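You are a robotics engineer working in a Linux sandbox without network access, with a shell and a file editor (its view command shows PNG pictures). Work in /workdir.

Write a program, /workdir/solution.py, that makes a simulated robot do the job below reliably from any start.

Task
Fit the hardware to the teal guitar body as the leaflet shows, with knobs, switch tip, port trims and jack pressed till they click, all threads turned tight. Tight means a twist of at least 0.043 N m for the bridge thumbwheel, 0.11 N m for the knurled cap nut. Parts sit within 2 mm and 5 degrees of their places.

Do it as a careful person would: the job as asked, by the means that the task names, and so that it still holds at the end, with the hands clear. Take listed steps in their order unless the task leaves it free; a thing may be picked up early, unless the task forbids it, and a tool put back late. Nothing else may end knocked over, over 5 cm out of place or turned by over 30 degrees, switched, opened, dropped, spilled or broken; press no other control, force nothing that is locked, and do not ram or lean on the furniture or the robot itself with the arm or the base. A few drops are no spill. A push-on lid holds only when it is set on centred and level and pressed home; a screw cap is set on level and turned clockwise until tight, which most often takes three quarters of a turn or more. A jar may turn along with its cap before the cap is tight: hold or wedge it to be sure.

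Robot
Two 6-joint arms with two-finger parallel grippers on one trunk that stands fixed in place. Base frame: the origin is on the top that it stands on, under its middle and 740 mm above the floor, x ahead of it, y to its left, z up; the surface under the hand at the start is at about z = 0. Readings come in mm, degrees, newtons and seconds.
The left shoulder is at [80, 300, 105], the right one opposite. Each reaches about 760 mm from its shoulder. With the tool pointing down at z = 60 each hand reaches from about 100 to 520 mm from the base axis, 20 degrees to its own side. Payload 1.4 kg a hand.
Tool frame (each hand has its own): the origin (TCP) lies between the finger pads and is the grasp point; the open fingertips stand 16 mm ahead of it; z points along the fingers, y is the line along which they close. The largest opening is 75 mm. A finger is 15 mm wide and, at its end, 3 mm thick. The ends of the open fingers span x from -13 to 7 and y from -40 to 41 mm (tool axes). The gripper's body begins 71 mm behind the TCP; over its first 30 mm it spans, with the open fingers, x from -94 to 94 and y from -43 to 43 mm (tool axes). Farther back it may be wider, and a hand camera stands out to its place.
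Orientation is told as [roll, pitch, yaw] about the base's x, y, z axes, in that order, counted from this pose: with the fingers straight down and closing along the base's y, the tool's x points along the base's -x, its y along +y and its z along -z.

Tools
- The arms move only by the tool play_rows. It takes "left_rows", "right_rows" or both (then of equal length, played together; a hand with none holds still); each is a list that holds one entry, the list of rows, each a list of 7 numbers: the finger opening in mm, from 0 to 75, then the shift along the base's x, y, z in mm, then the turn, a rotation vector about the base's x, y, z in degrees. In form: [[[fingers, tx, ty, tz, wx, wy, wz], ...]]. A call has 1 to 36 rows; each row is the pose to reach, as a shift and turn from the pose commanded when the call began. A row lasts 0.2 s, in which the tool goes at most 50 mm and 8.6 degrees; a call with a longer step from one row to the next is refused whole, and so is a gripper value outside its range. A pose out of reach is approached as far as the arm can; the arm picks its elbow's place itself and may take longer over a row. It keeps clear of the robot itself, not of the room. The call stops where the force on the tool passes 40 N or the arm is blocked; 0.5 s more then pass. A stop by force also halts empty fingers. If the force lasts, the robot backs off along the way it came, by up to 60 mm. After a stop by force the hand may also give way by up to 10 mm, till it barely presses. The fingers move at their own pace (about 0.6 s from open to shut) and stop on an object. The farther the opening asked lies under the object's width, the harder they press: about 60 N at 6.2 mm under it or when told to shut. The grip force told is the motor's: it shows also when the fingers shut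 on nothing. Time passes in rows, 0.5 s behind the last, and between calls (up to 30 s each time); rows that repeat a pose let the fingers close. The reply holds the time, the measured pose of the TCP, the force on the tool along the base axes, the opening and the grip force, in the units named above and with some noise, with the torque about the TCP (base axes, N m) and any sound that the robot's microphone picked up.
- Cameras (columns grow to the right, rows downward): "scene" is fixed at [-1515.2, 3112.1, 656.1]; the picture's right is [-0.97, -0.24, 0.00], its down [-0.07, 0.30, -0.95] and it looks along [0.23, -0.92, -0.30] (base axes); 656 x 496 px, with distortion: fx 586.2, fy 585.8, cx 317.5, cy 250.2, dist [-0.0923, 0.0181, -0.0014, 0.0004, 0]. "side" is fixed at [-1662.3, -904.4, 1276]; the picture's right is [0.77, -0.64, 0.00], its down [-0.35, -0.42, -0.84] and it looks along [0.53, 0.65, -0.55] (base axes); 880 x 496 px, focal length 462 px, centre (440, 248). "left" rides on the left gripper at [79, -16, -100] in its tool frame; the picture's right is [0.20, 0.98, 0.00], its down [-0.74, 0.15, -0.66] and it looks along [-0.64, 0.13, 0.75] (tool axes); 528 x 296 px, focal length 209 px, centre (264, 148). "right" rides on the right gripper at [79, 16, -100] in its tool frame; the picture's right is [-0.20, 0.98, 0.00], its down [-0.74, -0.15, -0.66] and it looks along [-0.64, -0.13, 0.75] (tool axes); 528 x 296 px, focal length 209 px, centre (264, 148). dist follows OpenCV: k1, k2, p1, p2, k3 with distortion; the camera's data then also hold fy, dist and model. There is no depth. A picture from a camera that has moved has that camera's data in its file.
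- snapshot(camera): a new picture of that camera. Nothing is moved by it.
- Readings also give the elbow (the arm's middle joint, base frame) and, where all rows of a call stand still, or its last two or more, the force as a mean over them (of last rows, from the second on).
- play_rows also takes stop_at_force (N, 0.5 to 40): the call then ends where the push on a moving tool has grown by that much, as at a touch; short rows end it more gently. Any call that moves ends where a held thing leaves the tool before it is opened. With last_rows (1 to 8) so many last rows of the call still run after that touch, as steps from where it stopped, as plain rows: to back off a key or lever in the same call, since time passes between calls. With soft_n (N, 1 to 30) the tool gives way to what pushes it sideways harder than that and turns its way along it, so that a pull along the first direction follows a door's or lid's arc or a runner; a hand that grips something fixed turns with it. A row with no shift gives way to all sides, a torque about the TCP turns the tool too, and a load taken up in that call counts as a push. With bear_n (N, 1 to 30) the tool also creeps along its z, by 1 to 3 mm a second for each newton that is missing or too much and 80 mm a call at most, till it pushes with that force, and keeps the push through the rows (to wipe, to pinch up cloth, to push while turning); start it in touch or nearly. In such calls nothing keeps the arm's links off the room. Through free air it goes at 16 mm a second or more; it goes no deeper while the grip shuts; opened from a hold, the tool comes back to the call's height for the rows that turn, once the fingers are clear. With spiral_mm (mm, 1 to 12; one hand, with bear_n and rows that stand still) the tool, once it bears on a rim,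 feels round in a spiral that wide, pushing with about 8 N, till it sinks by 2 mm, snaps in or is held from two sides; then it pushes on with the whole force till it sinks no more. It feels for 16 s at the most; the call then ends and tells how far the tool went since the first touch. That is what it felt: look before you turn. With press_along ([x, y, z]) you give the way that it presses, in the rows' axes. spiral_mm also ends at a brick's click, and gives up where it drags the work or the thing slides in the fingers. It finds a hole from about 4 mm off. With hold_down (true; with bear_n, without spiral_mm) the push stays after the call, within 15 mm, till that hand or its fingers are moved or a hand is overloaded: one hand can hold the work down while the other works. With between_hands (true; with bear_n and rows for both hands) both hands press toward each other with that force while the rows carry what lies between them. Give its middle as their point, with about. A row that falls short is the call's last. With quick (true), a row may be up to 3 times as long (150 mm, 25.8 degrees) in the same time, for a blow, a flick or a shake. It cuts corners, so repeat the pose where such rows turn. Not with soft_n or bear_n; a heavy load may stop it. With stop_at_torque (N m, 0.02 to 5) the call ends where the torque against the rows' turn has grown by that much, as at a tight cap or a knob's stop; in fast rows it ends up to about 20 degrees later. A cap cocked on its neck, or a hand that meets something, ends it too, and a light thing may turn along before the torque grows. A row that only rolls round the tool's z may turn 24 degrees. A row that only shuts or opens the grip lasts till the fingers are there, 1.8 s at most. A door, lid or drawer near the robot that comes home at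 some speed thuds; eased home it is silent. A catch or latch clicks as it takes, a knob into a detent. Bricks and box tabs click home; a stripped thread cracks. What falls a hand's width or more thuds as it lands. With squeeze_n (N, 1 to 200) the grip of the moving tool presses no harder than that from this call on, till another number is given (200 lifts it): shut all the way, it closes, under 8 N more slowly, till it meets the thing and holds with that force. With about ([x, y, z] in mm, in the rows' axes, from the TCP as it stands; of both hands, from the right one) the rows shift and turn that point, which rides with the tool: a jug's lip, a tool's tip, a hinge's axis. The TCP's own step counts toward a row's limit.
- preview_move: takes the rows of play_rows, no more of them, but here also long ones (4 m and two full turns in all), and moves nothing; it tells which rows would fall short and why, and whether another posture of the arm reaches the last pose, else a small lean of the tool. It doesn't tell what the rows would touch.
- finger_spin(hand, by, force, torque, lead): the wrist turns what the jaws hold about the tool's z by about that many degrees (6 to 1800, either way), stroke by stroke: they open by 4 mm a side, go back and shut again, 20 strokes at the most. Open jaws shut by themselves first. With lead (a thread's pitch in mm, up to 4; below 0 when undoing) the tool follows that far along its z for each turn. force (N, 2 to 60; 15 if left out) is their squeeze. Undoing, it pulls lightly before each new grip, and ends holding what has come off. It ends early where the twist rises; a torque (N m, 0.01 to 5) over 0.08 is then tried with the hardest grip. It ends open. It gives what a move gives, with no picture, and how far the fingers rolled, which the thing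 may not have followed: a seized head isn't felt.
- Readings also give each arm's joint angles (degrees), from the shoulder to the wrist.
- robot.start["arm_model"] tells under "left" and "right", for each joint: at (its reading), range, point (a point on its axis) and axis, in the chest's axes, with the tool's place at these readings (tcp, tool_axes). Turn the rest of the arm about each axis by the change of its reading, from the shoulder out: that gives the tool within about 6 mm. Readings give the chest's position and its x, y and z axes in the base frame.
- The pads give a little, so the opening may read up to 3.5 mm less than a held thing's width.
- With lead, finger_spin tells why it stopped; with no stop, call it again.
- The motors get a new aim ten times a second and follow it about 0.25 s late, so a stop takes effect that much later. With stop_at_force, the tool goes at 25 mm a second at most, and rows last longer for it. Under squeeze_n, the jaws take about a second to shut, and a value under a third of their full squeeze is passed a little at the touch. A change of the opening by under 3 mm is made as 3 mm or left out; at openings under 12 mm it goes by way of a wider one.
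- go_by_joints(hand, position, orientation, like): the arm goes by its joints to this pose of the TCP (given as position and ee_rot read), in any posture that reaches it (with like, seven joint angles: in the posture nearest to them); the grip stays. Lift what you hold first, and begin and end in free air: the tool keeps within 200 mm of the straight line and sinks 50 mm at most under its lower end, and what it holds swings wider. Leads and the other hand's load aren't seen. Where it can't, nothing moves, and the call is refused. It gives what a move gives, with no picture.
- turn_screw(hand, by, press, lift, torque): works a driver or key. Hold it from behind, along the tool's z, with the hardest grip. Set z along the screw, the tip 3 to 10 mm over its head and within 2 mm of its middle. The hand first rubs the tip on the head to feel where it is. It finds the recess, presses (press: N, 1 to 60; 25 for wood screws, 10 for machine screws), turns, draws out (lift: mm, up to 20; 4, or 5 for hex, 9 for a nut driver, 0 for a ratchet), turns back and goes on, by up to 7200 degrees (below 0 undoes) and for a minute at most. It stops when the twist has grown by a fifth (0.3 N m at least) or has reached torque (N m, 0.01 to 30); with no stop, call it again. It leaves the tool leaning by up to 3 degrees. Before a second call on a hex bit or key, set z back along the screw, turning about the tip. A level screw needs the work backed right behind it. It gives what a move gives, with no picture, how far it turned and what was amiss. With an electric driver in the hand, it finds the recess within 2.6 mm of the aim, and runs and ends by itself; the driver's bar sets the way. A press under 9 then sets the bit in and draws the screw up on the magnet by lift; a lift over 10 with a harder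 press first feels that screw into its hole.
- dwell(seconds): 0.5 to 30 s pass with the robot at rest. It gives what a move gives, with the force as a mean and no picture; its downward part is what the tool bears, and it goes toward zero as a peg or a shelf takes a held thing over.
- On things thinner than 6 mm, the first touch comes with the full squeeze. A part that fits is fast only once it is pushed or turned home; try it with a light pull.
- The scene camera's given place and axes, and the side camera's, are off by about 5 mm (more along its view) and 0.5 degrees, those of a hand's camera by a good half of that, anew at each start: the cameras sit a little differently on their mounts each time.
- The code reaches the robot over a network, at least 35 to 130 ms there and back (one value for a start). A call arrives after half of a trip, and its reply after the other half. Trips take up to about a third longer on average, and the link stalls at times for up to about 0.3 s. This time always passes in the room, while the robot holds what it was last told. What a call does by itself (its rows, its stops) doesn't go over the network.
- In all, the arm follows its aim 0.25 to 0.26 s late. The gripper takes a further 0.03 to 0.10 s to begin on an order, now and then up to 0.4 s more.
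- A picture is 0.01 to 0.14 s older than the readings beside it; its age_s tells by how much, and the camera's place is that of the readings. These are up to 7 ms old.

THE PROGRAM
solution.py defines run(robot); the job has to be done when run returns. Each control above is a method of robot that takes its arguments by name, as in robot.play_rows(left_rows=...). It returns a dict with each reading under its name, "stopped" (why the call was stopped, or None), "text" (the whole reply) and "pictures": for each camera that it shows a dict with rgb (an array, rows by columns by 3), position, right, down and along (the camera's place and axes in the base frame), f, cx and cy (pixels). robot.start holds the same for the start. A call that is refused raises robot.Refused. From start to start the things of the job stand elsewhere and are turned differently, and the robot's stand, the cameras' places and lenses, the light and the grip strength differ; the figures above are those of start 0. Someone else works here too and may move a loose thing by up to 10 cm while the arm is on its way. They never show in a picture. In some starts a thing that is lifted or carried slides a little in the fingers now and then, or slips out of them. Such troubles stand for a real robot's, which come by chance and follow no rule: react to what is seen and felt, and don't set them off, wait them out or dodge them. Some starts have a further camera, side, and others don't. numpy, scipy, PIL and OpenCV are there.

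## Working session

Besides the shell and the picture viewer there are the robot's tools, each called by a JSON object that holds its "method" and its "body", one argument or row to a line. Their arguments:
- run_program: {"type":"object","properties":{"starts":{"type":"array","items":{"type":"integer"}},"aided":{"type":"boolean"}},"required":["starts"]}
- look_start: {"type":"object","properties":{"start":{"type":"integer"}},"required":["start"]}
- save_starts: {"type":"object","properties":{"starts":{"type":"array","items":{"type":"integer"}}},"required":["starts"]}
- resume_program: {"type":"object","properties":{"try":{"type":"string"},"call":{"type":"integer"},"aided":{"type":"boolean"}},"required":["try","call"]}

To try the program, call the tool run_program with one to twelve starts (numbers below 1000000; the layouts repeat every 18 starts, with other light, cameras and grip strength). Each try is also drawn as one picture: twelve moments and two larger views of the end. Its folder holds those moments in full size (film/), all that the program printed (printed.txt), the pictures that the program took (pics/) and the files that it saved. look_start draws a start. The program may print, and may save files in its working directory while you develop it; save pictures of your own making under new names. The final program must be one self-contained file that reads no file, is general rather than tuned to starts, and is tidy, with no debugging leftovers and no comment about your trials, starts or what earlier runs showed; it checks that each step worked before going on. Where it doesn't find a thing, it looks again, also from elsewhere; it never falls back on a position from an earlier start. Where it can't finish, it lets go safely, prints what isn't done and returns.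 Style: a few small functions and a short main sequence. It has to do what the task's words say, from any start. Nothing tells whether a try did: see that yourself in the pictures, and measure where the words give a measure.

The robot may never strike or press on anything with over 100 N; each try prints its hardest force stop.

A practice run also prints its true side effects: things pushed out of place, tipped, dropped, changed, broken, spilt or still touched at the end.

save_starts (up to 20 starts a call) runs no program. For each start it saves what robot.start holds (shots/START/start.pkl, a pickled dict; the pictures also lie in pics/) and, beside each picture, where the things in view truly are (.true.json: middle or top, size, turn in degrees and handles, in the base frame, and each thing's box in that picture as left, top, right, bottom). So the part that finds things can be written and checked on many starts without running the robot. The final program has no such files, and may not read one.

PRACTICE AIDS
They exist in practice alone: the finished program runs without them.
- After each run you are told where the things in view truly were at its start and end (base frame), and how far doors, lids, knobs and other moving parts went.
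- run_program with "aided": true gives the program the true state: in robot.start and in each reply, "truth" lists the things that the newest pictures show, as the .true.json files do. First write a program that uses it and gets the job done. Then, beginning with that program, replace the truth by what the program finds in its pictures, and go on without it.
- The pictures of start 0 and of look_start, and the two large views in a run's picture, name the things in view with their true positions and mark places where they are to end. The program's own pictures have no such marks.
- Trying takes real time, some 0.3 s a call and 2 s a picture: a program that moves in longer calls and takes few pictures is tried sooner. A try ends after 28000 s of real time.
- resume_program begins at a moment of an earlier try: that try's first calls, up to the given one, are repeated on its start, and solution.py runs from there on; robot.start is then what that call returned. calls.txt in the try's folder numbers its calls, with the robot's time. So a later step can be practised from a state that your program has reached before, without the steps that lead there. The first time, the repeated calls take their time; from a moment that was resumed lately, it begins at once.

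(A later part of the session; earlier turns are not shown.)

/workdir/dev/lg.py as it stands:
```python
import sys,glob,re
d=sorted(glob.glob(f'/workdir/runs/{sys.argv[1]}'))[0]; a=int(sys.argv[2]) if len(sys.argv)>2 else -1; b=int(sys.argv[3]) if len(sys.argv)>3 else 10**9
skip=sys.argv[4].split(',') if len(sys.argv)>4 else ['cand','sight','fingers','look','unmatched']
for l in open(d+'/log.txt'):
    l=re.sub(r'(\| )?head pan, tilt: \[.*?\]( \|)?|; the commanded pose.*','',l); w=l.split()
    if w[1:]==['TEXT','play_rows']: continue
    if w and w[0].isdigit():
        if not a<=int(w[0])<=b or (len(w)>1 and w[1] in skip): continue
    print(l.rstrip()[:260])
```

{"method": "run_program", "body": {
  "starts": [90,55,56,57,58,59,60,61,62,63,64,65],
  "aided": true
}}

```text
start 90: the program ran to its end; ended at 2375 s after 1480 calls; force stops 0; side effects: none; picture: runs/026_start90/film.png
truly, at the start (base frame, mm): open black pickup middle [153.0, -444.0, 12.0], turned 109.0 degrees; covered silver pickup middle [405.0, -410.0, 12.0], turned 73.0 degrees; pickup ring middle [280.0, -615.0, 4.0], turned 174.0 degrees; pickup ring middle [548.0, -402.0, 4.0], turned -38.0 degrees; silver tailpiece middle [409.0, 131.0, 6.0], turned -75.0 degrees; control panel middle [301.0, 213.0, 18.0], turned 19.0 degrees; black knob middle [402.0, 300.0, 9.0], turned -96.0 degrees; knurled cap nut middle [326.0, -493.0, 27.0], turned -88.0 degrees; knurled cap nut middle [366.0, -492.0, 27.0], turned -88.0 degrees; amber switch tip middle [406.0, -491.0, 29.0], turned -88.0 degrees; large port trim middle [432.0, 372.0, 8.0], turned 90.0 degrees; peg board middle [346.0, -493.0, 13.0], turned -88.0 degrees; teal guitar body middle [358.0, -99.0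, 29.0], turned -90.0 degrees; hardware leaflet middle [644.0, -100.0, 133.0], turned -90.0 degrees; lid middle [615.0, -650.0, 88.0], turned -90.0 degrees; biscuit tin middle [615.0, -650.0, 43.0], turned -90.0 degrees
truly, at the end (base frame, mm): open black pickup middle [352.0, -88.0, 40.0], turned -90.0 degrees; covered silver pickup middle [352.0, -172.0, 40.0], turned 90.0 degrees; pickup ring middle [351.0, -88.0, 42.0], turned 89.0 degrees; pickup ring middle [351.0, -171.0, 42.0], turned -90.0 degrees; gold bridge middle [352.0, -43.0, 52.0], turned -91.0 degrees; silver tailpiece middle [353.0, 12.0, 47.0], turned -90.0 degrees; control panel middle [257.0, -40.0, 39.0], turned -90.0 degrees; black knob middle [257.0, -38.0, 51.0], turned -174.0 degrees; black knob middle [257.0, 24.0, 51.0], turned -54.0 degrees; black knob middle [257.0, -7.0, 51.0], turned -113.0 degrees; black knob middle [257.0, -69.0, 51.0], turned 141.0 degrees; bridge thumbwheel middle [315.0, -43.0, 43.0], turned -60.0 degrees; knurled cap nut middle [394.0, 12.0, 56.0], turned -135.0 degrees; bridge thumbwheel middle [389.0, -43.0, 43.0], turned -104.0 degrees; knurled cap nut middle [310.0, 12.0, 56.0], turned -123.0 degrees; jack socket middle [215.0, -25.0, 31.0], turned 162.0 degrees
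Mishap: the small port trim is gone.

start 55: the program ran to its end; ended at 2449 s after 1572 calls; force stops 0; side effects: none; picture: runs/026_start55/film.png
truly, at the start (base frame, mm): open black pickup middle [245.0, -358.0, 12.0], turned 2.0 degrees; covered silver pickup middle [395.0, -387.0, 12.0], turned 159.0 degrees; pickup ring middle [448.0, -609.0, 4.0], turned -15.0 degrees; gold bridge middle [142.0, 134.0, 6.0], turned -58.0 degrees; silver tailpiece middle [427.0, 125.0, 6.0], turned -77.0 degrees; control panel middle [511.0, 212.0, 18.0], turned 9.0 degrees; black knob middle [439.0, 414.0, 9.0], turned -47.0 degrees; black knob middle [552.0, 320.0, 9.0], turned 91.0 degrees; bridge thumbwheel middle [265.0, -505.0, 23.0], turned -90.0 degrees; knurled cap nut middle [345.0, -505.0, 27.0], turned -90.0 degrees; bridge thumbwheel middle [305.0, -505.0, 23.0], turned -90.0 degrees; knurled cap nut middle [385.0, -505.0, 27.0], turned -90.0 degrees; amber switch tip middle [425.0, -505.0, 29.0], turned -90.0 degrees; small port trim middle [485.0, 300.0, 8.0], turned 49.0 degrees; large port trim middle [314.0, 173.0, 8.0], turned -172.0 degrees; small port trim middle [341.0, 230.0, 8.0], turned 87.0 degrees
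truly, at the end (base frame, mm): open black pickup middle [351.0, -88.0, 40.0], turned -90.0 degrees; covered silver pickup middle [351.0, -173.0, 40.0], turned -90.0 degrees; pickup ring middle [351.0, -88.0, 42.0], turned -90.0 degrees; pickup ring middle [351.0, -172.0, 42.0], turned 90.0 degrees; gold bridge middle [351.0, -43.0, 52.0], turned -90.0 degrees; silver tailpiece middle [351.0, 12.0, 47.0], turned -90.0 degrees; control panel middle [256.0, -40.0, 39.0], turned -90.0 degrees; black knob middle [256.0, -39.0, 51.0], turned -35.0 degrees; black knob middle [256.0, -70.0, 51.0], turned -1.0 degrees; black knob middle [256.0, 23.0, 51.0], turned -172.0 degrees; black knob middle [256.0, -8.0, 51.0], turned -44.0 degrees; knurled cap nut middle [394.0, 12.0, 56.0], turned 75.0 degrees; bridge thumbwheel middle [315.0, -43.0, 43.0], turned -60.0 degrees; knurled cap nut middle [310.0, 12.0, 56.0], turned 69.0 degrees; amber switch tip middle [256.0, -104.0, 58.0], turned -149.0 degrees; jack socket middle [215.0, -25.0, 31.0], turned 151.0 degrees
Mishap: the pickup ring is not where it was.
Mishap: the pickup ring is gone.

start 56: the program ran to its end; ended at 2354 s after 1578 calls; force stops 0; side effects: none; picture: runs/026_start56/film.png
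truly, at the start (base frame, mm): open black pickup middle [283.0, -317.0, 12.0], turned 170.0 degrees; covered silver pickup middle [503.0, -266.0, 12.0], turned 168.0 degrees; pickup ring middle [152.0, -230.0, 4.0], turned 96.0 degrees; pickup ring middle [330.0, -474.0, 4.0], turned -129.0 degrees; gold bridge middle [124.0, 168.0, 6.0], turned -122.0 degrees; silver tailpiece middle [383.0, 272.0, 6.0], turned 90.0 degrees; control panel middle [565.0, 328.0, 18.0], turned -21.0 degrees; black knob middle [445.0, 533.0, 9.0], turned 73.0 degrees; black knob middle [459.0, 231.0, 9.0], turned -156.0 degrees; black knob middle [387.0, 498.0, 9.0], turned 96.0 degrees; bridge thumbwheel middle [359.0, -374.0, 23.0], turned -86.0 degrees; knurled cap nut middle [439.0, -368.0, 27.0], turned -86.0 degrees; bridge thumbwheel middle [399.0, -371.0, 23.0], turned -86.0 degrees; knurled cap nut middle [479.0, -365.0, 27.0], turned -86.0 degrees; amber switch tip middle [519.0, -362.0, 29.0], turned -86.0 degrees; jack socket middle [246.0, -416.0, 10.0], turned 71.0 degrees
truly, at the end (base frame, mm): open black pickup middle [353.0, 11.0, 40.0], turned 90.0 degrees; covered silver pickup middle [352.0, -73.0, 40.0], turned 90.0 degrees; pickup ring middle [353.0, -74.0, 42.0], turned 90.0 degrees; pickup ring middle [353.0, 10.0, 42.0], turned -90.0 degrees; gold bridge middle [353.0, 56.0, 52.0], turned -90.0 degrees; silver tailpiece middle [353.0, 111.0, 47.0], turned 90.0 degrees; control panel middle [258.0, 59.0, 39.0], turned -90.0 degrees; black knob middle [258.0, 61.0, 51.0], turned -7.0 degrees; black knob middle [258.0, 92.0, 51.0], turned -174.0 degrees; black knob middle [258.0, 123.0, 51.0], turned 118.0 degrees; black knob middle [258.0, 30.0, 51.0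], turned -54.0 degrees; knurled cap nut middle [395.0, 111.0, 56.0], turned 17.0 degrees; bridge thumbwheel middle [316.0, 56.0, 43.0], turned -60.0 degrees; knurled cap nut middle [311.0, 111.0, 56.0], turned -61.0 degrees; amber switch tip middle [258.0, -4.0, 57.0], turned -160.0 degrees; jack socket middle [216.0, 74.0, 31.0], turned 152.0 degrees
Mishap: the right arm was stopped: stopped in row 5 (right hand): the held thing left the tool; the commanded pose is now the measured one.
Mishap: the left arm was stopped: stopped in row 7 (left hand): the held thing left the tool; the commanded pose is now the measured one.

start 57: the program ran to its end; ended at 2726 s after 1814 calls; force stops 0; side effects: none; picture: runs/026_start57/film.png
truly, at the start (base frame, mm): open black pickup middle [160.0, -724.0, 12.0], turned 75.0 degrees; covered silver pickup middle [392.0, -541.0, 12.0], turned -177.0 degrees; pickup ring middle [196.0, -561.0, 4.0], turned -118.0 degrees; pickup ring middle [559.0, -597.0, 4.0], turned -76.0 degrees; gold bridge middle [291.0, -92.0, 6.0], turned 90.0 degrees; silver tailpiece middle [133.0, 73.0, 6.0], turned 129.0 degrees; control panel middle [363.0, -23.0, 18.0], turned 5.0 degrees; black knob middle [415.0, 193.0, 9.0], turned 16.0 degrees; black knob middle [483.0, 6.0, 9.0], turned 170.0 degrees; bridge thumbwheel middle [265.0, -705.0, 23.0], turned -90.0 degrees; knurled cap nut middle [345.0, -705.0, 27.0], turned -90.0 degrees; bridge thumbwheel middle [305.0, -705.0, 23.0], turned -90.0 degrees; knurled cap nut middle [385.0, -705.0, 27.0], turned -90.0 degrees; jack socket middle [222.0, -655.0, 10.0], turned -70.0 degrees; small port trim middle [410.0, 52.0, 8.0], turned -152.0 degrees; large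 port trim middle [561.0, 15.0, 8.0], turned -112.0 degrees
truly, at the end (base frame, mm): open black pickup middle [351.0, -287.0, 40.0], turned 90.0 degrees; covered silver pickup middle [351.0, -371.0, 40.0], turned -90.0 degrees; pickup ring middle [351.0, -370.0, 42.0], turned -90.0 degrees; pickup ring middle [350.0, -287.0, 42.0], turned -90.0 degrees; gold bridge middle [351.0, -242.0, 52.0], turned 90.0 degrees; silver tailpiece middle [351.0, -188.0, 47.0], turned 90.0 degrees; control panel middle [256.0, -240.0, 39.0], turned -90.0 degrees; black knob middle [255.0, -207.0, 51.0], turned -145.0 degrees; black knob middle [256.0, -269.0, 51.0], turned 76.0 degrees; black knob middle [255.0, -176.0, 51.0], turned 140.0 degrees; black knob middle [256.0, -238.0, 51.0], turned -87.0 degrees; bridge thumbwheel middle [388.0, -242.0, 43.0], turned -15.0 degrees; knurled cap nut middle [393.0, -187.0, 56.0], turned 108.0 degrees; bridge thumbwheel middle [314.0, -243.0, 43.0], turned -166.0 degrees; knurled cap nut middle [309.0, -188.0, 56.0], turned -165.0 degrees; amber switch tip middle [256.0, -303.0, 57.0], turned -45.0 degrees
Mishap: the right hand is held up.
Mishap: the switch tip is gone.
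Mishap: the jack did not go in.
Mishap: the right arm was stopped: stopped in row 12 (right hand): the held thing left the tool; the commanded pose is now the measured one.

start 58: the program ran to its end; ended at 2350 s after 1621 calls; force stops 0; side effects: none; picture: runs/026_start58/film.png
truly, at the start (base frame, mm): covered silver pickup middle [419.0, -82.0, 12.0], turned -20.0 degrees; pickup ring middle [334.0, -302.0, 4.0], turned 64.0 degrees; pickup ring middle [564.0, -87.0, 4.0], turned -49.0 degrees; gold bridge middle [291.0, 486.0, 6.0], turned -60.0 degrees; silver tailpiece middle [322.0, 593.0, 6.0], turned -85.0 degrees; control panel middle [383.0, 758.0, 18.0], turned 28.0 degrees; black knob middle [463.0, 601.0, 9.0], turned -67.0 degrees; black knob middle [123.0, 553.0, 9.0], turned 37.0 degrees; black knob middle [427.0, 497.0, 9.0], turned 108.0 degrees; black knob middle [508.0, 450.0, 9.0], turned -48.0 degrees; knurled cap nut middle [362.0, -181.0, 27.0], turned -84.0 degrees; amber switch tip middle [401.0, -177.0, 29.0], turned -84.0 degrees; jack socket middle [423.0, -269.0, 10.0], turned -16.0 degrees; small port trim middle [182.0, 461.0, 8.0], turned -27.0 degrees; large port trim middle [555.0, 616.0, 8.0], turned -101.0 degrees; small port trim middle [435.0, 430.0, 8.0], turned -46.0 degrees
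truly, at the end (base frame, mm): open black pickup middle [352.0, 213.0, 40.0], turned 90.0 degrees; covered silver pickup middle [352.0, 129.0, 40.0], turned -90.0 degrees; pickup ring middle [352.0, 213.0, 42.0], turned 90.0 degrees; pickup ring middle [352.0, 129.0, 42.0], turned 90.0 degrees; gold bridge middle [352.0, 258.0, 52.0], turned -90.0 degrees; silver tailpiece middle [351.0, 313.0, 47.0], turned -90.0 degrees; control panel middle [257.0, 260.0, 39.0], turned -90.0 degrees; black knob middle [257.0, 262.0, 51.0], turned 115.0 degrees; black knob middle [257.0, 293.0, 51.0], turned 96.0 degrees; black knob middle [256.0, 324.0, 51.0], turned 20.0 degrees; black knob middle [257.0, 231.0, 51.0], turned 150.0 degrees; bridge thumbwheel middle [389.0, 257.0, 43.0], turned -164.0 degrees; knurled cap nut middle [394.0, 313.0, 56.0], turned -105.0 degrees; bridge thumbwheel middle [315.0, 257.0, 43.0], turned -47.0 degrees; knurled cap nut middle [310.0, 312.0, 56.0], turned -24.0 degrees; small port trim middle [445.0, 195.0, 34.0], turned 63.0 degrees

start 59: the program ran to its end; ended at 2728 s after 1741 calls; force stops 0; side effects: none; picture: runs/026_start59/film.png
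truly, at the start (base frame, mm): open black pickup middle [646.0, -126.0, 12.0], turned 42.0 degrees; covered silver pickup middle [129.0, -44.0, 12.0], turned 44.0 degrees; pickup ring middle [311.0, -80.0, 4.0], turned -32.0 degrees; pickup ring middle [435.0, -126.0, 4.0], turned -126.0 degrees; gold bridge middle [553.0, 472.0, 6.0], turned -92.0 degrees; silver tailpiece middle [547.0, 641.0, 6.0], turned 76.0 degrees; control panel middle [405.0, 458.0, 18.0], turned -5.0 degrees; black knob middle [482.0, 528.0, 9.0], turned -166.0 degrees; amber switch tip middle [367.0, -236.0, 29.0], turned -91.0 degrees; jack socket middle [448.0, -316.0, 10.0], turned -32.0 degrees; large port trim middle [161.0, 551.0, 8.0], turned 29.0 degrees; teal guitar body middle [358.0, 201.0, 29.0], turned -90.0 degrees; peg board middle [307.0, -234.0, 13.0], turned -91.0 degrees; lid middle [615.0, -350.0, 88.0], turned -90.0 degrees; biscuit tin middle [615.0, -350.0, 43.0], turned -90.0 degrees; hardware leaflet middle [639.0, 200.0, 133.0], turned -91.0 degrees
truly, at the end (base frame, mm): open black pickup middle [352.0, 212.0, 40.0], turned -89.0 degrees; covered silver pickup middle [253.0, -2.0, 12.0], turned 120.0 degrees; pickup ring middle [311.0, -80.0, 4.0], turned -32.0 degrees; pickup ring middle [435.0, -126.0, 4.0], turned -126.0 degrees; gold bridge middle [351.0, 257.0, 52.0], turned -90.0 degrees; silver tailpiece middle [352.0, 312.0, 47.0], turned 90.0 degrees; control panel middle [257.0, 260.0, 39.0], turned -90.0 degrees; black knob middle [257.0, 261.0, 51.0], turned -115.0 degrees; black knob middle [257.0, 230.0, 51.0], turned -91.0 degrees; black knob middle [256.0, 292.0, 51.0], turned -27.0 degrees; bridge thumbwheel middle [388.0, 257.0, 43.0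], turned -46.0 degrees; bridge thumbwheel middle [314.0, 257.0, 43.0], turned -14.0 degrees; knurled cap nut middle [309.0, 312.0, 56.0], turned -12.0 degrees; amber switch tip middle [257.0, 196.0, 56.0], turned -105.0 degrees; jack socket middle [214.0, 275.0, 31.0], turned 116.0 degrees; small port trim middle [467.0, 277.0, 34.0], turned 60.0 degrees
Mishap: the left arm was stopped: stopped in row 4 (left hand): the held thing left the tool; the commanded pose is now the measured one.
FAILED no black pickup was found
Mishap: the guitar body is not where it was.
Mishap: the guitar body is not where it was.
Mishap: the guitar body is not where it was.
Mishap: the guitar body is not where it was.
Mishap: the guitar body is not where it was.
Mishap: something is in the way of the silver pickup.
Mishap: the guitar body is not where it was.
Mishap: the guitar body is not where it was.
Mishap: the guitar body is not where it was.
Mishap: the guitar body is not where it was.
Mishap: the guitar body is not where it was.
FAILED the silver pickup could not be fitted
Mishap: the left arm was stopped: stopped in row 5 (left hand): the held thing left the tool; the commanded pose is now the measured one.

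start 60: the program ran to its end; ended at 2059 s after 1380 calls; force stops 0; side effects: none; picture: runs/026_start60/film.png
truly, at the start (base frame, mm): open black pickup middle [442.0, 55.0, 12.0], turned -175.0 degrees; covered silver pickup middle [103.0, -54.0, 12.0], turned -79.0 degrees; pickup ring middle [60.0, 140.0, 4.0], turned -89.0 degrees; pickup ring middle [234.0, -210.0, 4.0], turned 50.0 degrees; gold bridge middle [374.0, 675.0, 6.0], turned 3.0 degrees; silver tailpiece middle [445.0, 562.0, 6.0], turned -52.0 degrees; control panel middle [558.0, 806.0, 18.0], turned -11.0 degrees; black knob middle [303.0, 531.0, 9.0], turned -42.0 degrees; black knob middle [339.0, 595.0, 9.0], turned 16.0 degrees; amber switch tip middle [451.0, -42.0, 29.0], turned -93.0 degrees; jack socket middle [561.0, -6.0, 10.0], turned 159.0 degrees; small port trim middle [588.0, 593.0, 8.0], turned 46.0 degrees; large port trim middle [244.0, 749.0, 8.0], turned 170.0 degrees; small port trim middle [484.0, 640.0, 8.0], turned 129.0 degrees; teal guitar body middle [358.0, 301.0, 29.0], turned -90.0 degrees; lid middle [615.0, -250.0, 88.0], turned -90.0 degrees
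truly, at the end (base frame, mm): open black pickup middle [353.0, 313.0, 40.0], turned -90.0 degrees; covered silver pickup middle [352.0, 229.0, 40.0], turned -90.0 degrees; pickup ring middle [352.0, 229.0, 42.0], turned 90.0 degrees; pickup ring middle [353.0, 312.0, 42.0], turned 90.0 degrees; gold bridge middle [352.0, 358.0, 52.0], turned -90.0 degrees; silver tailpiece middle [352.0, 413.0, 47.0], turned -90.0 degrees; control panel middle [257.0, 361.0, 39.0], turned -90.0 degrees; black knob middle [257.0, 424.0, 51.0], turned -44.0 degrees; black knob middle [257.0, 362.0, 51.0], turned -132.0 degrees; black knob middle [257.0, 393.0, 51.0], turned 71.0 degrees; black knob middle [257.0, 331.0, 51.0], turned -76.0 degrees; bridge thumbwheel middle [389.0, 358.0, 43.0], turned 150.0 degrees; knurled cap nut middle [394.0, 413.0, 56.0], turned -42.0 degrees; bridge thumbwheel middle [315.0, 358.0, 43.0], turned 61.0 degrees; knurled cap nut middle [310.0, 413.0, 56.0], turned 167.0 degrees; amber switch tip middle [258.0, 297.0, 56.0], turned -45.0 degrees

start 61: the program ran to its end; ended at 2359 s after 1531 calls; force stops 0; side effects: none; picture: runs/026_start61/film.png
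truly, at the start (base frame, mm): open black pickup middle [446.0, 18.0, 12.0], turned 89.0 degrees; covered silver pickup middle [601.0, -97.0, 12.0], turned -70.0 degrees; pickup ring middle [300.0, -225.0, 4.0], turned 8.0 degrees; pickup ring middle [127.0, 57.0, 4.0], turned 80.0 degrees; gold bridge middle [177.0, 517.0, 6.0], turned 77.0 degrees; silver tailpiece middle [532.0, 643.0, 6.0], turned 29.0 degrees; control panel middle [383.0, 575.0, 18.0], turned 40.0 degrees; black knob middle [527.0, 548.0, 9.0], turned -169.0 degrees; knurled cap nut middle [392.0, -91.0, 27.0], turned -85.0 degrees; amber switch tip middle [432.0, -88.0, 29.0], turned -85.0 degrees; jack socket middle [254.0, 14.0, 10.0], turned 121.0 degrees; large port trim middle [246.0, 740.0, 8.0], turned -40.0 degrees; small port trim middle [535.0, 781.0, 8.0], turned -84.0 degrees; teal guitar body middle [358.0, 301.0, 29.0], turned -90.0 degrees; lid middle [615.0, -250.0, 88.0], turned -90.0 degrees; hardware leaflet middle [644.0, 300.0, 133.0], turned -90.0 degrees
truly, at the end (base frame, mm): open black pickup middle [351.0, 313.0, 40.0], turned 90.0 degrees; covered silver pickup middle [351.0, 229.0, 40.0], turned -90.0 degrees; pickup ring middle [352.0, 229.0, 42.0], turned 90.0 degrees; pickup ring middle [351.0, 313.0, 42.0], turned 90.0 degrees; gold bridge middle [350.0, 357.0, 52.0], turned -90.0 degrees; silver tailpiece middle [350.0, 413.0, 47.0], turned -90.0 degrees; control panel middle [256.0, 360.0, 39.0], turned -89.0 degrees; black knob middle [255.0, 392.0, 51.0], turned 94.0 degrees; black knob middle [255.0, 423.0, 51.0], turned 11.0 degrees; black knob middle [256.0, 361.0, 51.0], turned 17.0 degrees; black knob middle [256.0, 330.0, 51.0], turned -58.0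 degrees; bridge thumbwheel middle [388.0, 358.0, 43.0], turned -29.0 degrees; knurled cap nut middle [392.0, 413.0, 56.0], turned -177.0 degrees; bridge thumbwheel middle [314.0, 357.0, 43.0], turned -136.0 degrees; knurled cap nut middle [308.0, 412.0, 56.0], turned -44.0 degrees; amber switch tip middle [257.0, 296.0, 57.0], turned -164.0 degrees
Mishap: a small port trim is out of reach.
Mishap: a small port trim is out of reach.
Mishap: a small port trim is out of reach.
Mishap: a small port trim is out of reach.
Mishap: a small port trim is out of reach.
Mishap: a small port trim is out of reach.
Mishap: the pickup ring is gone.

start 62: the program ran to its end; ended at 2213 s after 1450 calls; force stops 0; side effects: none; picture: runs/026_start62/film.png
truly, at the start (base frame, mm): open black pickup middle [78.0, -455.0, 12.0], turned -148.0 degrees; covered silver pickup middle [257.0, -608.0, 12.0], turned -97.0 degrees; pickup ring middle [325.0, -809.0, 4.0], turned -132.0 degrees; pickup ring middle [450.0, -547.0, 4.0], turned 44.0 degrees; gold bridge middle [352.0, 235.0, 6.0], turned 102.0 degrees; silver tailpiece middle [525.0, 113.0, 6.0], turned 89.0 degrees; control panel middle [436.0, -79.0, 18.0], turned -1.0 degrees; black knob middle [513.0, 50.0, 9.0], turned -42.0 degrees; black knob middle [477.0, 166.0, 9.0], turned 2.0 degrees; jack socket middle [551.0, -669.0, 10.0], turned 150.0 degrees; large port trim middle [419.0, 66.0, 8.0], turned 164.0 degrees; small port trim middle [186.0, -59.0, 8.0], turned -73.0 degrees; teal guitar body middle [358.0, -299.0, 29.0], turned -90.0 degrees; hardware leaflet middle [642.0, -187.0, 133.0], turned -91.0 degrees; peg board middle [367.0, -693.0, 13.0], turned -86.0 degrees
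truly, at the end (base frame, mm): open black pickup middle [351.0, -288.0, 40.0], turned -90.0 degrees; covered silver pickup middle [351.0, -372.0, 40.0], turned -90.0 degrees; pickup ring middle [350.0, -371.0, 42.0], turned -90.0 degrees; pickup ring middle [351.0, -288.0, 42.0], turned 90.0 degrees; gold bridge middle [351.0, -243.0, 52.0], turned -90.0 degrees; silver tailpiece middle [351.0, -188.0, 47.0], turned -90.0 degrees; control panel middle [256.0, -240.0, 39.0], turned -90.0 degrees; black knob middle [256.0, -270.0, 51.0], turned 166.0 degrees; black knob middle [256.0, -208.0, 51.0], turned -60.0 degrees; black knob middle [256.0, -239.0, 51.0], turned -78.0 degrees; black knob middle [256.0, -177.0, 51.0], turned -127.0 degrees; knurled cap nut middle [393.0, -188.0, 56.0], turned 109.0 degrees; bridge thumbwheel middle [314.0, -243.0, 43.0], turned -17.0 degrees; knurled cap nut middle [309.0, -188.0, 56.0], turned -29.0 degrees; amber switch tip middle [256.0, -304.0, 57.0], turned -169.0 degrees; jack socket middle [214.0, -225.0, 31.0], turned -105.0 degrees
Mishap: the knob is gone.
Mishap: the knob was moved.
Mishap: the right arm was stopped: stopped in row 23 (right hand): the held thing left the tool; the commanded pose is now the measured one.

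start 63: the program ran to its end; ended at 2445 s after 1671 calls; force stops 0; side effects: none; picture: runs/026_start63/film.png
truly, at the start (base frame, mm): open black pickup middle [186.0, -159.0, 12.0], turned -8.0 degrees; covered silver pickup middle [291.0, -142.0, 12.0], turned -152.0 degrees; pickup ring middle [366.0, -254.0, 4.0], turned -89.0 degrees; pickup ring middle [528.0, -178.0, 4.0], turned 169.0 degrees; gold bridge middle [233.0, 401.0, 6.0], turned 2.0 degrees; silver tailpiece middle [323.0, 521.0, 6.0], turned 75.0 degrees; control panel middle [358.0, 415.0, 18.0], turned 155.0 degrees; black knob middle [229.0, 498.0, 9.0], turned 29.0 degrees; black knob middle [139.0, 209.0, 9.0], turned -120.0 degrees; black knob middle [486.0, 431.0, 9.0], turned 122.0 degrees; black knob middle [283.0, 311.0, 9.0], turned -151.0 degrees; bridge thumbwheel middle [178.0, -347.0, 23.0], turned -82.0 degrees; knurled cap nut middle [257.0, -336.0, 27.0], turned -82.0 degrees; bridge thumbwheel middle [217.0, -341.0, 23.0], turned -82.0 degrees; knurled cap nut middle [297.0, -330.0, 27.0], turned -82.0 degrees; amber switch tip middle [336.0, -325.0, 29.0], turned -82.0 degrees
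truly, at the end (base frame, mm): open black pickup middle [353.0, 112.0, 40.0], turned 90.0 degrees; covered silver pickup middle [352.0, 28.0, 40.0], turned 90.0 degrees; pickup ring middle [351.0, 28.0, 42.0], turned -90.0 degrees; pickup ring middle [353.0, 112.0, 42.0], turned 90.0 degrees; gold bridge middle [352.0, 158.0, 52.0], turned -90.0 degrees; silver tailpiece middle [378.0, 297.0, 6.0], turned 78.0 degrees; control panel middle [257.0, 161.0, 39.0], turned -90.0 degrees; black knob middle [257.0, 193.0, 51.0], turned 27.0 degrees; black knob middle [257.0, 131.0, 51.0], turned -119.0 degrees; black knob middle [257.0, 224.0, 51.0], turned 2.0 degrees; black knob middle [257.0, 162.0, 51.0], turned -106.0 degrees; bridge thumbwheel middle [389.0, 158.0, 43.0], turned 61.0 degrees; knurled cap nut middle [395.0, 213.0, 56.0], turned 60.0 degrees; bridge thumbwheel middle [315.0, 158.0, 43.0], turned 60.0 degrees; knurled cap nut middle [311.0, 213.0, 56.0], turned -1.0 degrees; amber switch tip middle [257.0, 97.0, 56.0], turned -164.0 degrees
Mishap: the left arm was stopped: stopped in row 9 (left hand): the held thing left the tool; the commanded pose is now the measured one.
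FAILED the tailpiece is out of reach

start 64: the program ran to its end; ended at 2209 s after 1381 calls; force stops 0; side effects: none; picture: runs/026_start64/film.png
truly, at the start (base frame, mm): open black pickup middle [418.0, -553.0, 12.0], turned 82.0 degrees; covered silver pickup middle [321.0, -558.0, 12.0], turned -9.0 degrees; pickup ring middle [75.0, -517.0, 4.0], turned 15.0 degrees; pickup ring middle [581.0, -598.0, 4.0], turned -8.0 degrees; gold bridge middle [458.0, 1.0, 6.0], turned 173.0 degrees; silver tailpiece middle [353.0, -32.0, 6.0], turned -142.0 degrees; control panel middle [180.0, -6.0, 18.0], turned 169.0 degrees; black knob middle [442.0, 213.0, 9.0], turned -22.0 degrees; black knob middle [449.0, -84.0, 9.0], turned 117.0 degrees; black knob middle [75.0, -124.0, 9.0], turned 75.0 degrees; black knob middle [495.0, 72.0, 9.0], turned -10.0 degrees; bridge thumbwheel middle [194.0, -718.0, 23.0], turned -101.0 degrees; knurled cap nut middle [272.0, -733.0, 27.0], turned -101.0 degrees; bridge thumbwheel middle [233.0, -725.0, 23.0], turned -101.0 degrees; knurled cap nut middle [312.0, -741.0, 27.0], turned -101.0 degrees; amber switch tip middle [351.0, -748.0, 29.0], turned -101.0 degrees
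truly, at the end (base frame, mm): open black pickup middle [351.0, -287.0, 40.0], turned 90.0 degrees; covered silver pickup middle [351.0, -371.0, 40.0], turned 90.0 degrees; pickup ring middle [351.0, -287.0, 42.0], turned 90.0 degrees; pickup ring middle [352.0, -371.0, 42.0], turned -90.0 degrees; gold bridge middle [352.0, -243.0, 52.0], turned 89.0 degrees; silver tailpiece middle [352.0, -188.0, 47.0], turned 90.0 degrees; control panel middle [257.0, -240.0, 39.0], turned -90.0 degrees; black knob middle [257.0, -238.0, 51.0], turned -23.0 degrees; black knob middle [257.0, -176.0, 51.0], turned 151.0 degrees; black knob middle [257.0, -207.0, 51.0], turned 1.0 degrees; black knob middle [257.0, -269.0, 51.0], turned -90.0 degrees; knurled cap nut middle [394.0, -188.0, 56.0], turned -29.0 degrees; bridge thumbwheel middle [315.0, -243.0, 43.0], turned -168.0 degrees; knurled cap nut middle [310.0, -188.0, 56.0], turned -31.0 degrees; amber switch tip middle [257.0, -303.0, 57.0], turned -45.0 degrees; jack socket middle [215.0, -225.0, 31.0], turned 147.0 degrees
Mishap: the right arm was stopped: stopped in row 17 (right hand): the held thing left the tool; the commanded pose is now the measured one.
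Mishap: the bridge is gone.
Mishap: the bridge is gone.
Mishap: the bridge is gone.
Mishap: the large port trim is gone.

start 65: the program ran to its end; ended at 2156 s after 1430 calls; force stops 0; side effects: none; picture: runs/026_start65/film.png
truly, at the start (base frame, mm): open black pickup middle [142.0, -584.0, 12.0], turned 3.0 degrees; covered silver pickup middle [407.0, -580.0, 12.0], turned -81.0 degrees; pickup ring middle [415.0, -817.0, 4.0], turned -41.0 degrees; pickup ring middle [339.0, -648.0, 4.0], turned 90.0 degrees; gold bridge middle [239.0, 34.0, 6.0], turned 150.0 degrees; silver tailpiece middle [350.0, 47.0, 6.0], turned 91.0 degrees; control panel middle [375.0, 168.0, 18.0], turned -82.0 degrees; black knob middle [533.0, 143.0, 9.0], turned -151.0 degrees; black knob middle [454.0, -1.0, 9.0], turned -108.0 degrees; black knob middle [114.0, -104.0, 9.0], turned -54.0 degrees; black knob middle [516.0, -61.0, 9.0], turned -31.0 degrees; bridge thumbwheel middle [265.0, -705.0, 23.0], turned -90.0 degrees; knurled cap nut middle [345.0, -705.0, 27.0], turned -90.0 degrees; bridge thumbwheel middle [305.0, -705.0, 23.0], turned -90.0 degrees; knurled cap nut middle [385.0, -705.0, 27.0], turned -90.0 degrees; amber switch tip middle [425.0, -705.0, 29.0], turned -90.0 degrees
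truly, at the end (base frame, mm): open black pickup middle [351.0, -287.0, 40.0], turned 90.0 degrees; covered silver pickup middle [351.0, -371.0, 40.0], turned -90.0 degrees; pickup ring middle [351.0, -371.0, 42.0], turned -90.0 degrees; pickup ring middle [351.0, -287.0, 42.0], turned 90.0 degrees; gold bridge middle [351.0, -242.0, 52.0], turned 90.0 degrees; silver tailpiece middle [351.0, -187.0, 47.0], turned 90.0 degrees; control panel middle [255.0, -240.0, 39.0], turned -90.0 degrees; black knob middle [255.0, -269.0, 51.0], turned 87.0 degrees; black knob middle [255.0, -207.0, 51.0], turned -124.0 degrees; black knob middle [255.0, -176.0, 51.0], turned -67.0 degrees; black knob middle [255.0, -238.0, 51.0], turned -101.0 degrees; bridge thumbwheel middle [388.0, -243.0, 43.0], turned 133.0 degrees; knurled cap nut middle [393.0, -188.0, 56.0], turned 108.0 degrees; bridge thumbwheel middle [314.0, -243.0, 43.0], turned -166.0 degrees; knurled cap nut middle [309.0, -188.0, 56.0], turned -166.0 degrees; amber switch tip middle [256.0, -303.0, 57.0], turned -165.0 degrees
Mishap: the right arm was stopped: stopped in row 6 (right hand): the held thing left the tool; the commanded pose is now the measured one.
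Mishap: the right arm was stopped: stopped in row 4 (right hand): the held thing left the tool; the commanded pose is now the measured one.
```

```bash
cd /workdir; python3 dev/slips.py 026 | cut -c1-230; grep -H -E "PRINT" runs/026_*/log.txt | grep -v "left the tool" | sed 's/runs.026_start//; s/.log.txt//' | cut -c1-150
```

```text
026_start56 135 silver pickup stopped in row 5 ( calls after grasp 1 time 1.9 grasp at [ 502. -268.   31.] tool [ 501. -267.   73.] gap 0.0 None
      [([503.0, -267.0, 12.0], 0), ([503.0, -267.0, 55.0], 0)]
026_start56 1450 small port trim stopped in row 7 ( calls after grasp 2 time 4.1 grasp at [314. 409.  27.] tool [428. 301.  98.] gap 0.0 None
      [([370.0, 366.0, 8.0], 0)]
026_start57 1445 jack stopped in row 13  calls after grasp 237 time 247.6 grasp at [ 240. -640.   21.] tool [ 194. -115.   66.] gap 0.0 None
      [([356.0, -60.0, 10.0], 80), ([356.0, -61.0, 10.0], 81), ([358.0, -60.0, 54.0], 81)]
026_start57 1462 jack stopped in row 12  calls after grasp 3 time 8.7 grasp at [364. -66.  23.] tool [187.  77.  64.] gap 0.0 None
      [([190.0, 103.0, 10.0], 80), ([189.0, 103.0, 10.0], 80), ([189.0, 102.0, 54.0], 80)]
026_start59 109 black pickup stopped in row 4 ( calls after grasp 5 time 8.5 grasp at [210.  -9.  35.] tool [354. 206.  75.] gap 0.0 None
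      [([352.0, 212.0, 40.0], 0)]
026_start59 1154 control panel stopped in row 5 ( calls after grasp 1 time 1.8 grasp at [405. 466.  40.] tool [405. 466.  83.] gap 0.0 None
      [([406.0, 459.0, 18.0], 0)]
026_start62 1177 jack stopped in row 23  calls after grasp 2 time 6.8 grasp at [ 556. -667.   19.] tool [ 237. -608.   64.] gap 0.0 None
      [([248.0, -593.0, 10.0], 83), ([247.0, -594.0, 10.0], 80), ([247.0, -594.0, 53.0], 80)]
026_start63 306 tailpiece stopped in row 9 ( calls after grasp 2 time 4.0 grasp at [320. 525.  21.] tool [372. 314. 122.] gap 0.0 None
      [([378.0, 297.0, 6.0], 0)]
026_start64 209 pickup ring stopped in row 17  calls after grasp 2 time 5.8 grasp at [ 569. -630.    8.] tool [ 162. -486.   56.] gap 0.0 None
      [([228.0, -517.0, 4.0], 0), ([228.0, -518.0, 48.0], 0)]
026_start65 816 control panel stopped in row 6 ( calls after grasp 2 time 4.0 grasp at [376. 162.  39.] tool [404.  64. 118.] gap 0.0 None
      [([388.0, 134.0, 18.0], 0), ([388.0, 134.0, 18.0], 1), ([380.0, 133.0, 18.0], 0)]
026_start65 829 control panel stopped in row 4 ( calls after grasp 1 time 1.3 grasp at [390. 127.  40.] tool [391. 126.  85.] gap 0.0 None
      [([380.0, 133.0, 18.0], 0), ([380.0, 134.0, 18.0], 0), ([383.0, 135.0, 57.0], 4)]
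55:202 PRINT Mishap: the pickup ring is not where it was.
55:205 PRINT Mishap: the pickup ring is gone.
57:922 PRINT Mishap: the right hand is held up.
57:925 PRINT Mishap: the switch tip is gone.
57:1442 PRINT Mishap: the jack did not go in.
59:205 PRINT FAILED no black pickup was found
59:244 PRINT Mishap: the guitar body is not where it was.
59:271 PRINT Mishap: the guitar body is not where it was.
59:304 PRINT Mishap: the guitar body is not where it was.
59:330 PRINT Mishap: the guitar body is not where it was.
59:369 PRINT Mishap: the guitar body is not where it was.
59:382 PRINT Mishap: something is in the way of the silver pickup.
59:399 PRINT Mishap: the guitar body is not where it was.
59:425 PRINT Mishap: the guitar body is not where it was.
59:454 PRINT Mishap: the guitar body is not where it was.
59:479 PRINT Mishap: the guitar body is not where it was.
59:507 PRINT Mishap: the guitar body is not where it was.
59:518 PRINT FAILED the silver pickup could not be fitted
61:70 PRINT Mishap: a small port trim is out of reach.
61:82 PRINT Mishap: a small port trim is out of reach.
61:92 PRINT Mishap: a small port trim is out of reach.
61:102 PRINT Mishap: a small port trim is out of reach.
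61:112 PRINT Mishap: a small port trim is out of reach.
61:123 PRINT Mishap: a small port trim is out of reach.
61:285 PRINT Mishap: the pickup ring is gone.
62:1034 PRINT Mishap: the knob is gone.
62:1036 PRINT Mishap: the knob was moved.
63:322 PRINT FAILED the tailpiece is out of reach
64:745 PRINT Mishap: the bridge is gone.
64:751 PRINT Mishap: the bridge is gone.
64:755 PRINT Mishap: the bridge is gone.
64:1169 PRINT Mishap: the large port trim is gone.
90:1393 PRINT Mishap: the small port trim is gone.
```

```bash
cd /workdir; cat dev/st.py | head -60; python3 dev/st.py 026 try 2>&1 | cut -c1-200 | tail -30; grep -c snap runs/026_*/log.txt
```

```text
"""st.py RUNPREFIX: stats of tries, probes, inspects, strokes"""
import sys,glob,re,collections
import numpy as np
ds=sorted(glob.glob(f'/workdir/runs/{sys.argv[1]}_start*'),key=lambda d:int(d.split('start')[-1]))
what=sys.argv[2:] or ['try']
nums=lambda s:[float(x) for x in re.findall(r'-?\d+\.?\d*',s)]
tries=collections.defaultdict(list); probes=collections.defaultdict(list); insp=collections.defaultdict(list)
for d in ds:
    s=d.split('start')[-1]
    for l in open(d+'/log.txt'):
        m=re.match(r'(\d+) (TRY|PROBE|INSPECT) ([a-z ]+?) (-?\d.*)',l)
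        if not m: continue
        c,tag,k,v=m[1],m[2],m[3],nums(m[4])
        if tag=='TRY':
            if v[0]==0: tries[k].append([s,c,1])
            else: tries[k][-1][2]=int(v[0])+1
        if tag=='PROBE': probes[k].append(v[0])
        if tag=='INSPECT': insp[k].append((s,c,v[0],v[1],v[2]))
if 'try' in what:
    for k in tries: print('%-16s'%k,' '.join(str(n) if n<4 else f'{n}(s{s}:{c})' for s,c,n in tries[k]))
if 'probe' in what:
    for k in probes: print('%-16s'%k,' '.join('%.1f'%n for n in probes[k]))
if 'insp' in what:
    for k in insp: print('%-16s'%k,' '.join('%.2f/%.1f'%(a,h)+('' if a>0.3 and h<2 else f'(s{s}:{c})') for s,c,a,n,h in insp[k]))
black pickup     1 1 1 1 1 1 1 1 1 1 1
silver pickup    3 1 3 1 1 1 1 4(s63:175) 1 1 1
pickup ring      1 1 1 1 1 1 1 1 1 1 1 1 1 1 1 1 1 1 1 1 1 1
tailpiece        1 1 1 1 1 1 1 1 1 1 1
cap nut          1 1 1 1 1 1 1 1 1 1 1 1 2 2 1 1 1 1 1 1 1 1 1 1
thumbwheel       1 1 1 1 1 1 1 1 1 1 1 1 1 1 1 1 1 1 1 1 1 1 1 1
bridge           1 1 1 1 1 1 1 1 1 1 1 1
control panel    1 3 1 6(s58:907) 1 1 3 1 2 1 1 1
switch tip       1 2 1 2 4(s59:1263) 1 1 1 4(s63:982) 1 1 1
knob             1 1 1 1 2 3 1 1 1 1 1 1 2 1 1 1 1 1 1 1 1 1 1 1 1 1 1 1 2 1 1 1 2 1 1 1 1 1 1 1 1 1 1 1 1 1 1 1
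jack             1 1 18(s57:1231) 5(s57:1524) 2 1 1 1 1 1 1 1 1
large port trim  1 1 1 1 1 1 1 1 1 1 1 1
small port trim  5(s55:1392) 2 1 1 1 1 1 1 1 1 2 1 2 1 1 1 7(s63:1407) 8(s63:1547) 1 1 1 1 1 2
runs/026_start55/log.txt:9
runs/026_start56/log.txt:9
runs/026_start57/log.txt:9
runs/026_start58/log.txt:9
runs/026_start59/log.txt:9
runs/026_start60/log.txt:9
runs/026_start61/log.txt:9
runs/026_start62/log.txt:9
runs/026_start63/log.txt:9
runs/026_start64/log.txt:9
runs/026_start65/log.txt:9
runs/026_start90/log.txt:9
```

```bash
cd /workdir; python3 dev/lg.py 026_start57 905 935 sight,cand,push | cut -c1-200; echo ....; python3 dev/lg.py 026_start57 1195 1300 sight,cand,push,load,line,focus,unmatched | cut -c1-200
```

```text
913 load True 0.62 521 [-0.00 0.00 -0.00 -0.00 -0.00 0.00]
913 focus 0.80 744 [0.36 0.69 -0.82 -0.03 0.01 0.17]
913 TRY control panel 0 [0.00 0.00] [-1.35 -0.54 1.29 -0.33 0.01 -0.07] 17.9 [1.10 -0.20 6.80]
917 focus 0.80 1319 [-0.52 -0.01 0.89 0.11 -0.23 -0.14]
917 INSPECT control panel 0.90 535 0.62 [-0.25 -0.05 -0.24 0.49 0.69 0.01]
917 locate control panel 0.88 537 [-0.14 0.01 -0.00 0.00 0.00 -0.24]
917 CHECKPOINT control panel real 2523 cpu 70
917 PLAN switch tip right 80.9 True 20.0 20.0 [430.6 -707.6] 23
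919 look right [-37.6 54.9 36.9 77.9 -18.8 109.7] [0.79 0.13] 1
921 focus 0.81 275 [2.37 -2.32 0.37 0.01 0.03 -0.03]
922 PRINT Mishap: the right hand is held up.
923 PLAN switch tip right 81.3 True 20.0 20.0 [430.8 -707.6] 23
925 unmatched switch tip 0.06 265 0.11
925 look right [-37.4 53.0 40.4 74.4 -18.9 109.8] [0.78 0.13] 0
925 PRINT Mishap: the switch tip is gone.
927 look right [-51.3 35.1 55.0 81.4 15.9 63.6] [0.68 0.13] 1
929 look right [-55.0 30.4 61.4 70.7 -11.5 29.6] [0.66 0.13] 0
931 look right [-40.5 30.4 66.3 59.4 4.21 39.1] [0.65 0.13] 0
933 look right [-43.3 16.1 82.0 70.3 0.10 34.7] [0.56 0.12] 0
935 look right [-41.1 23.8 83.2 78.4 -33.5 43.0] [0.57 0.13] 1
....
1195 locate control panel 0.86 255 [-0.04 -0.07 -0.00 0.00 0.00 0.01]
1195 PRESSED 0.28 True
1198 INSPECT knob 0.97 57 1.08 [0.15 0.09 0.78 1.78 -0.46 0.00]
1198 locate knob 0.97 57 [0.37 0.17 0.00 0.00 0.00 -0.01]
1198 CHECKPOINT knob real 3278 cpu 101
1198 PLAN jack right 130.7 True 39.0 41.5 [217.6 -665.9] 35
1201 look right [-51.1 24.7 85.9 69.4 -39.4 -88.4] [0.57 0.13] 1
1207 at grasp [-0.09 0.67 1.47 0.09 -0.15 -0.04]
1208 gripped 20.3 22 [-0.40 -0.10 0.40]
1212 look right [64.6 1.93 127.6 80.6 -32.7 43.8] [0.48 0.13] 2
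1223 PROBE jack 2.44 [0.13 -0.04 -0.99] [-2.74 -3.27 23.4 -0.51 -0.15 -0.15] [0.30 1.00 2.30]
1231 TRY jack 0 [0.00 0.00] [0.55 -1.95 20.3 -1.02 0.05 0.22] 21.1 [-1.90 2.00 4.00]
1237 TRY jack 1 [-0.27 0.97] [-0.38 -0.60 20.4 -0.42 -0.01 -0.03] 21.1 [1.00 0.50 2.70]
1247 TRY jack 2 [-0.15 1.17] [-0.06 -0.39 20.5 -0.48 -0.17 -0.12] 21.1 [-0.10 0.70 4.00]
1259 TRY jack 3 [-0.22 1.51] [0.91 -0.07 20.9 -0.97 -0.19 0.22] 21.1 [-0.40 1.10 3.70]
1268 TRY jack 4 [-0.52 1.80] [-0.88 -0.22 20.5 -0.50 -0.01 -0.09] 21.1 [1.20 1.60 0.40]
1277 TRY jack 5 [-0.40 1.91] [0.05 -1.28 20.3 -1.37 0.03 0.65] 21.1 [0.50 0.40 3.80]
1289 PROBE jack 0.33 [0.14 -0.03 -0.99] [-2.14 -3.30 21.3 -0.26 -0.59 0.25] [-0.10 0.60 3.20]
1297 TRY jack 6 [-0.47 2.00] [-0.54 -0.17 20.2 -0.86 0.36 -0.13] 21.0 [-0.90 -0.40 1.70]
```

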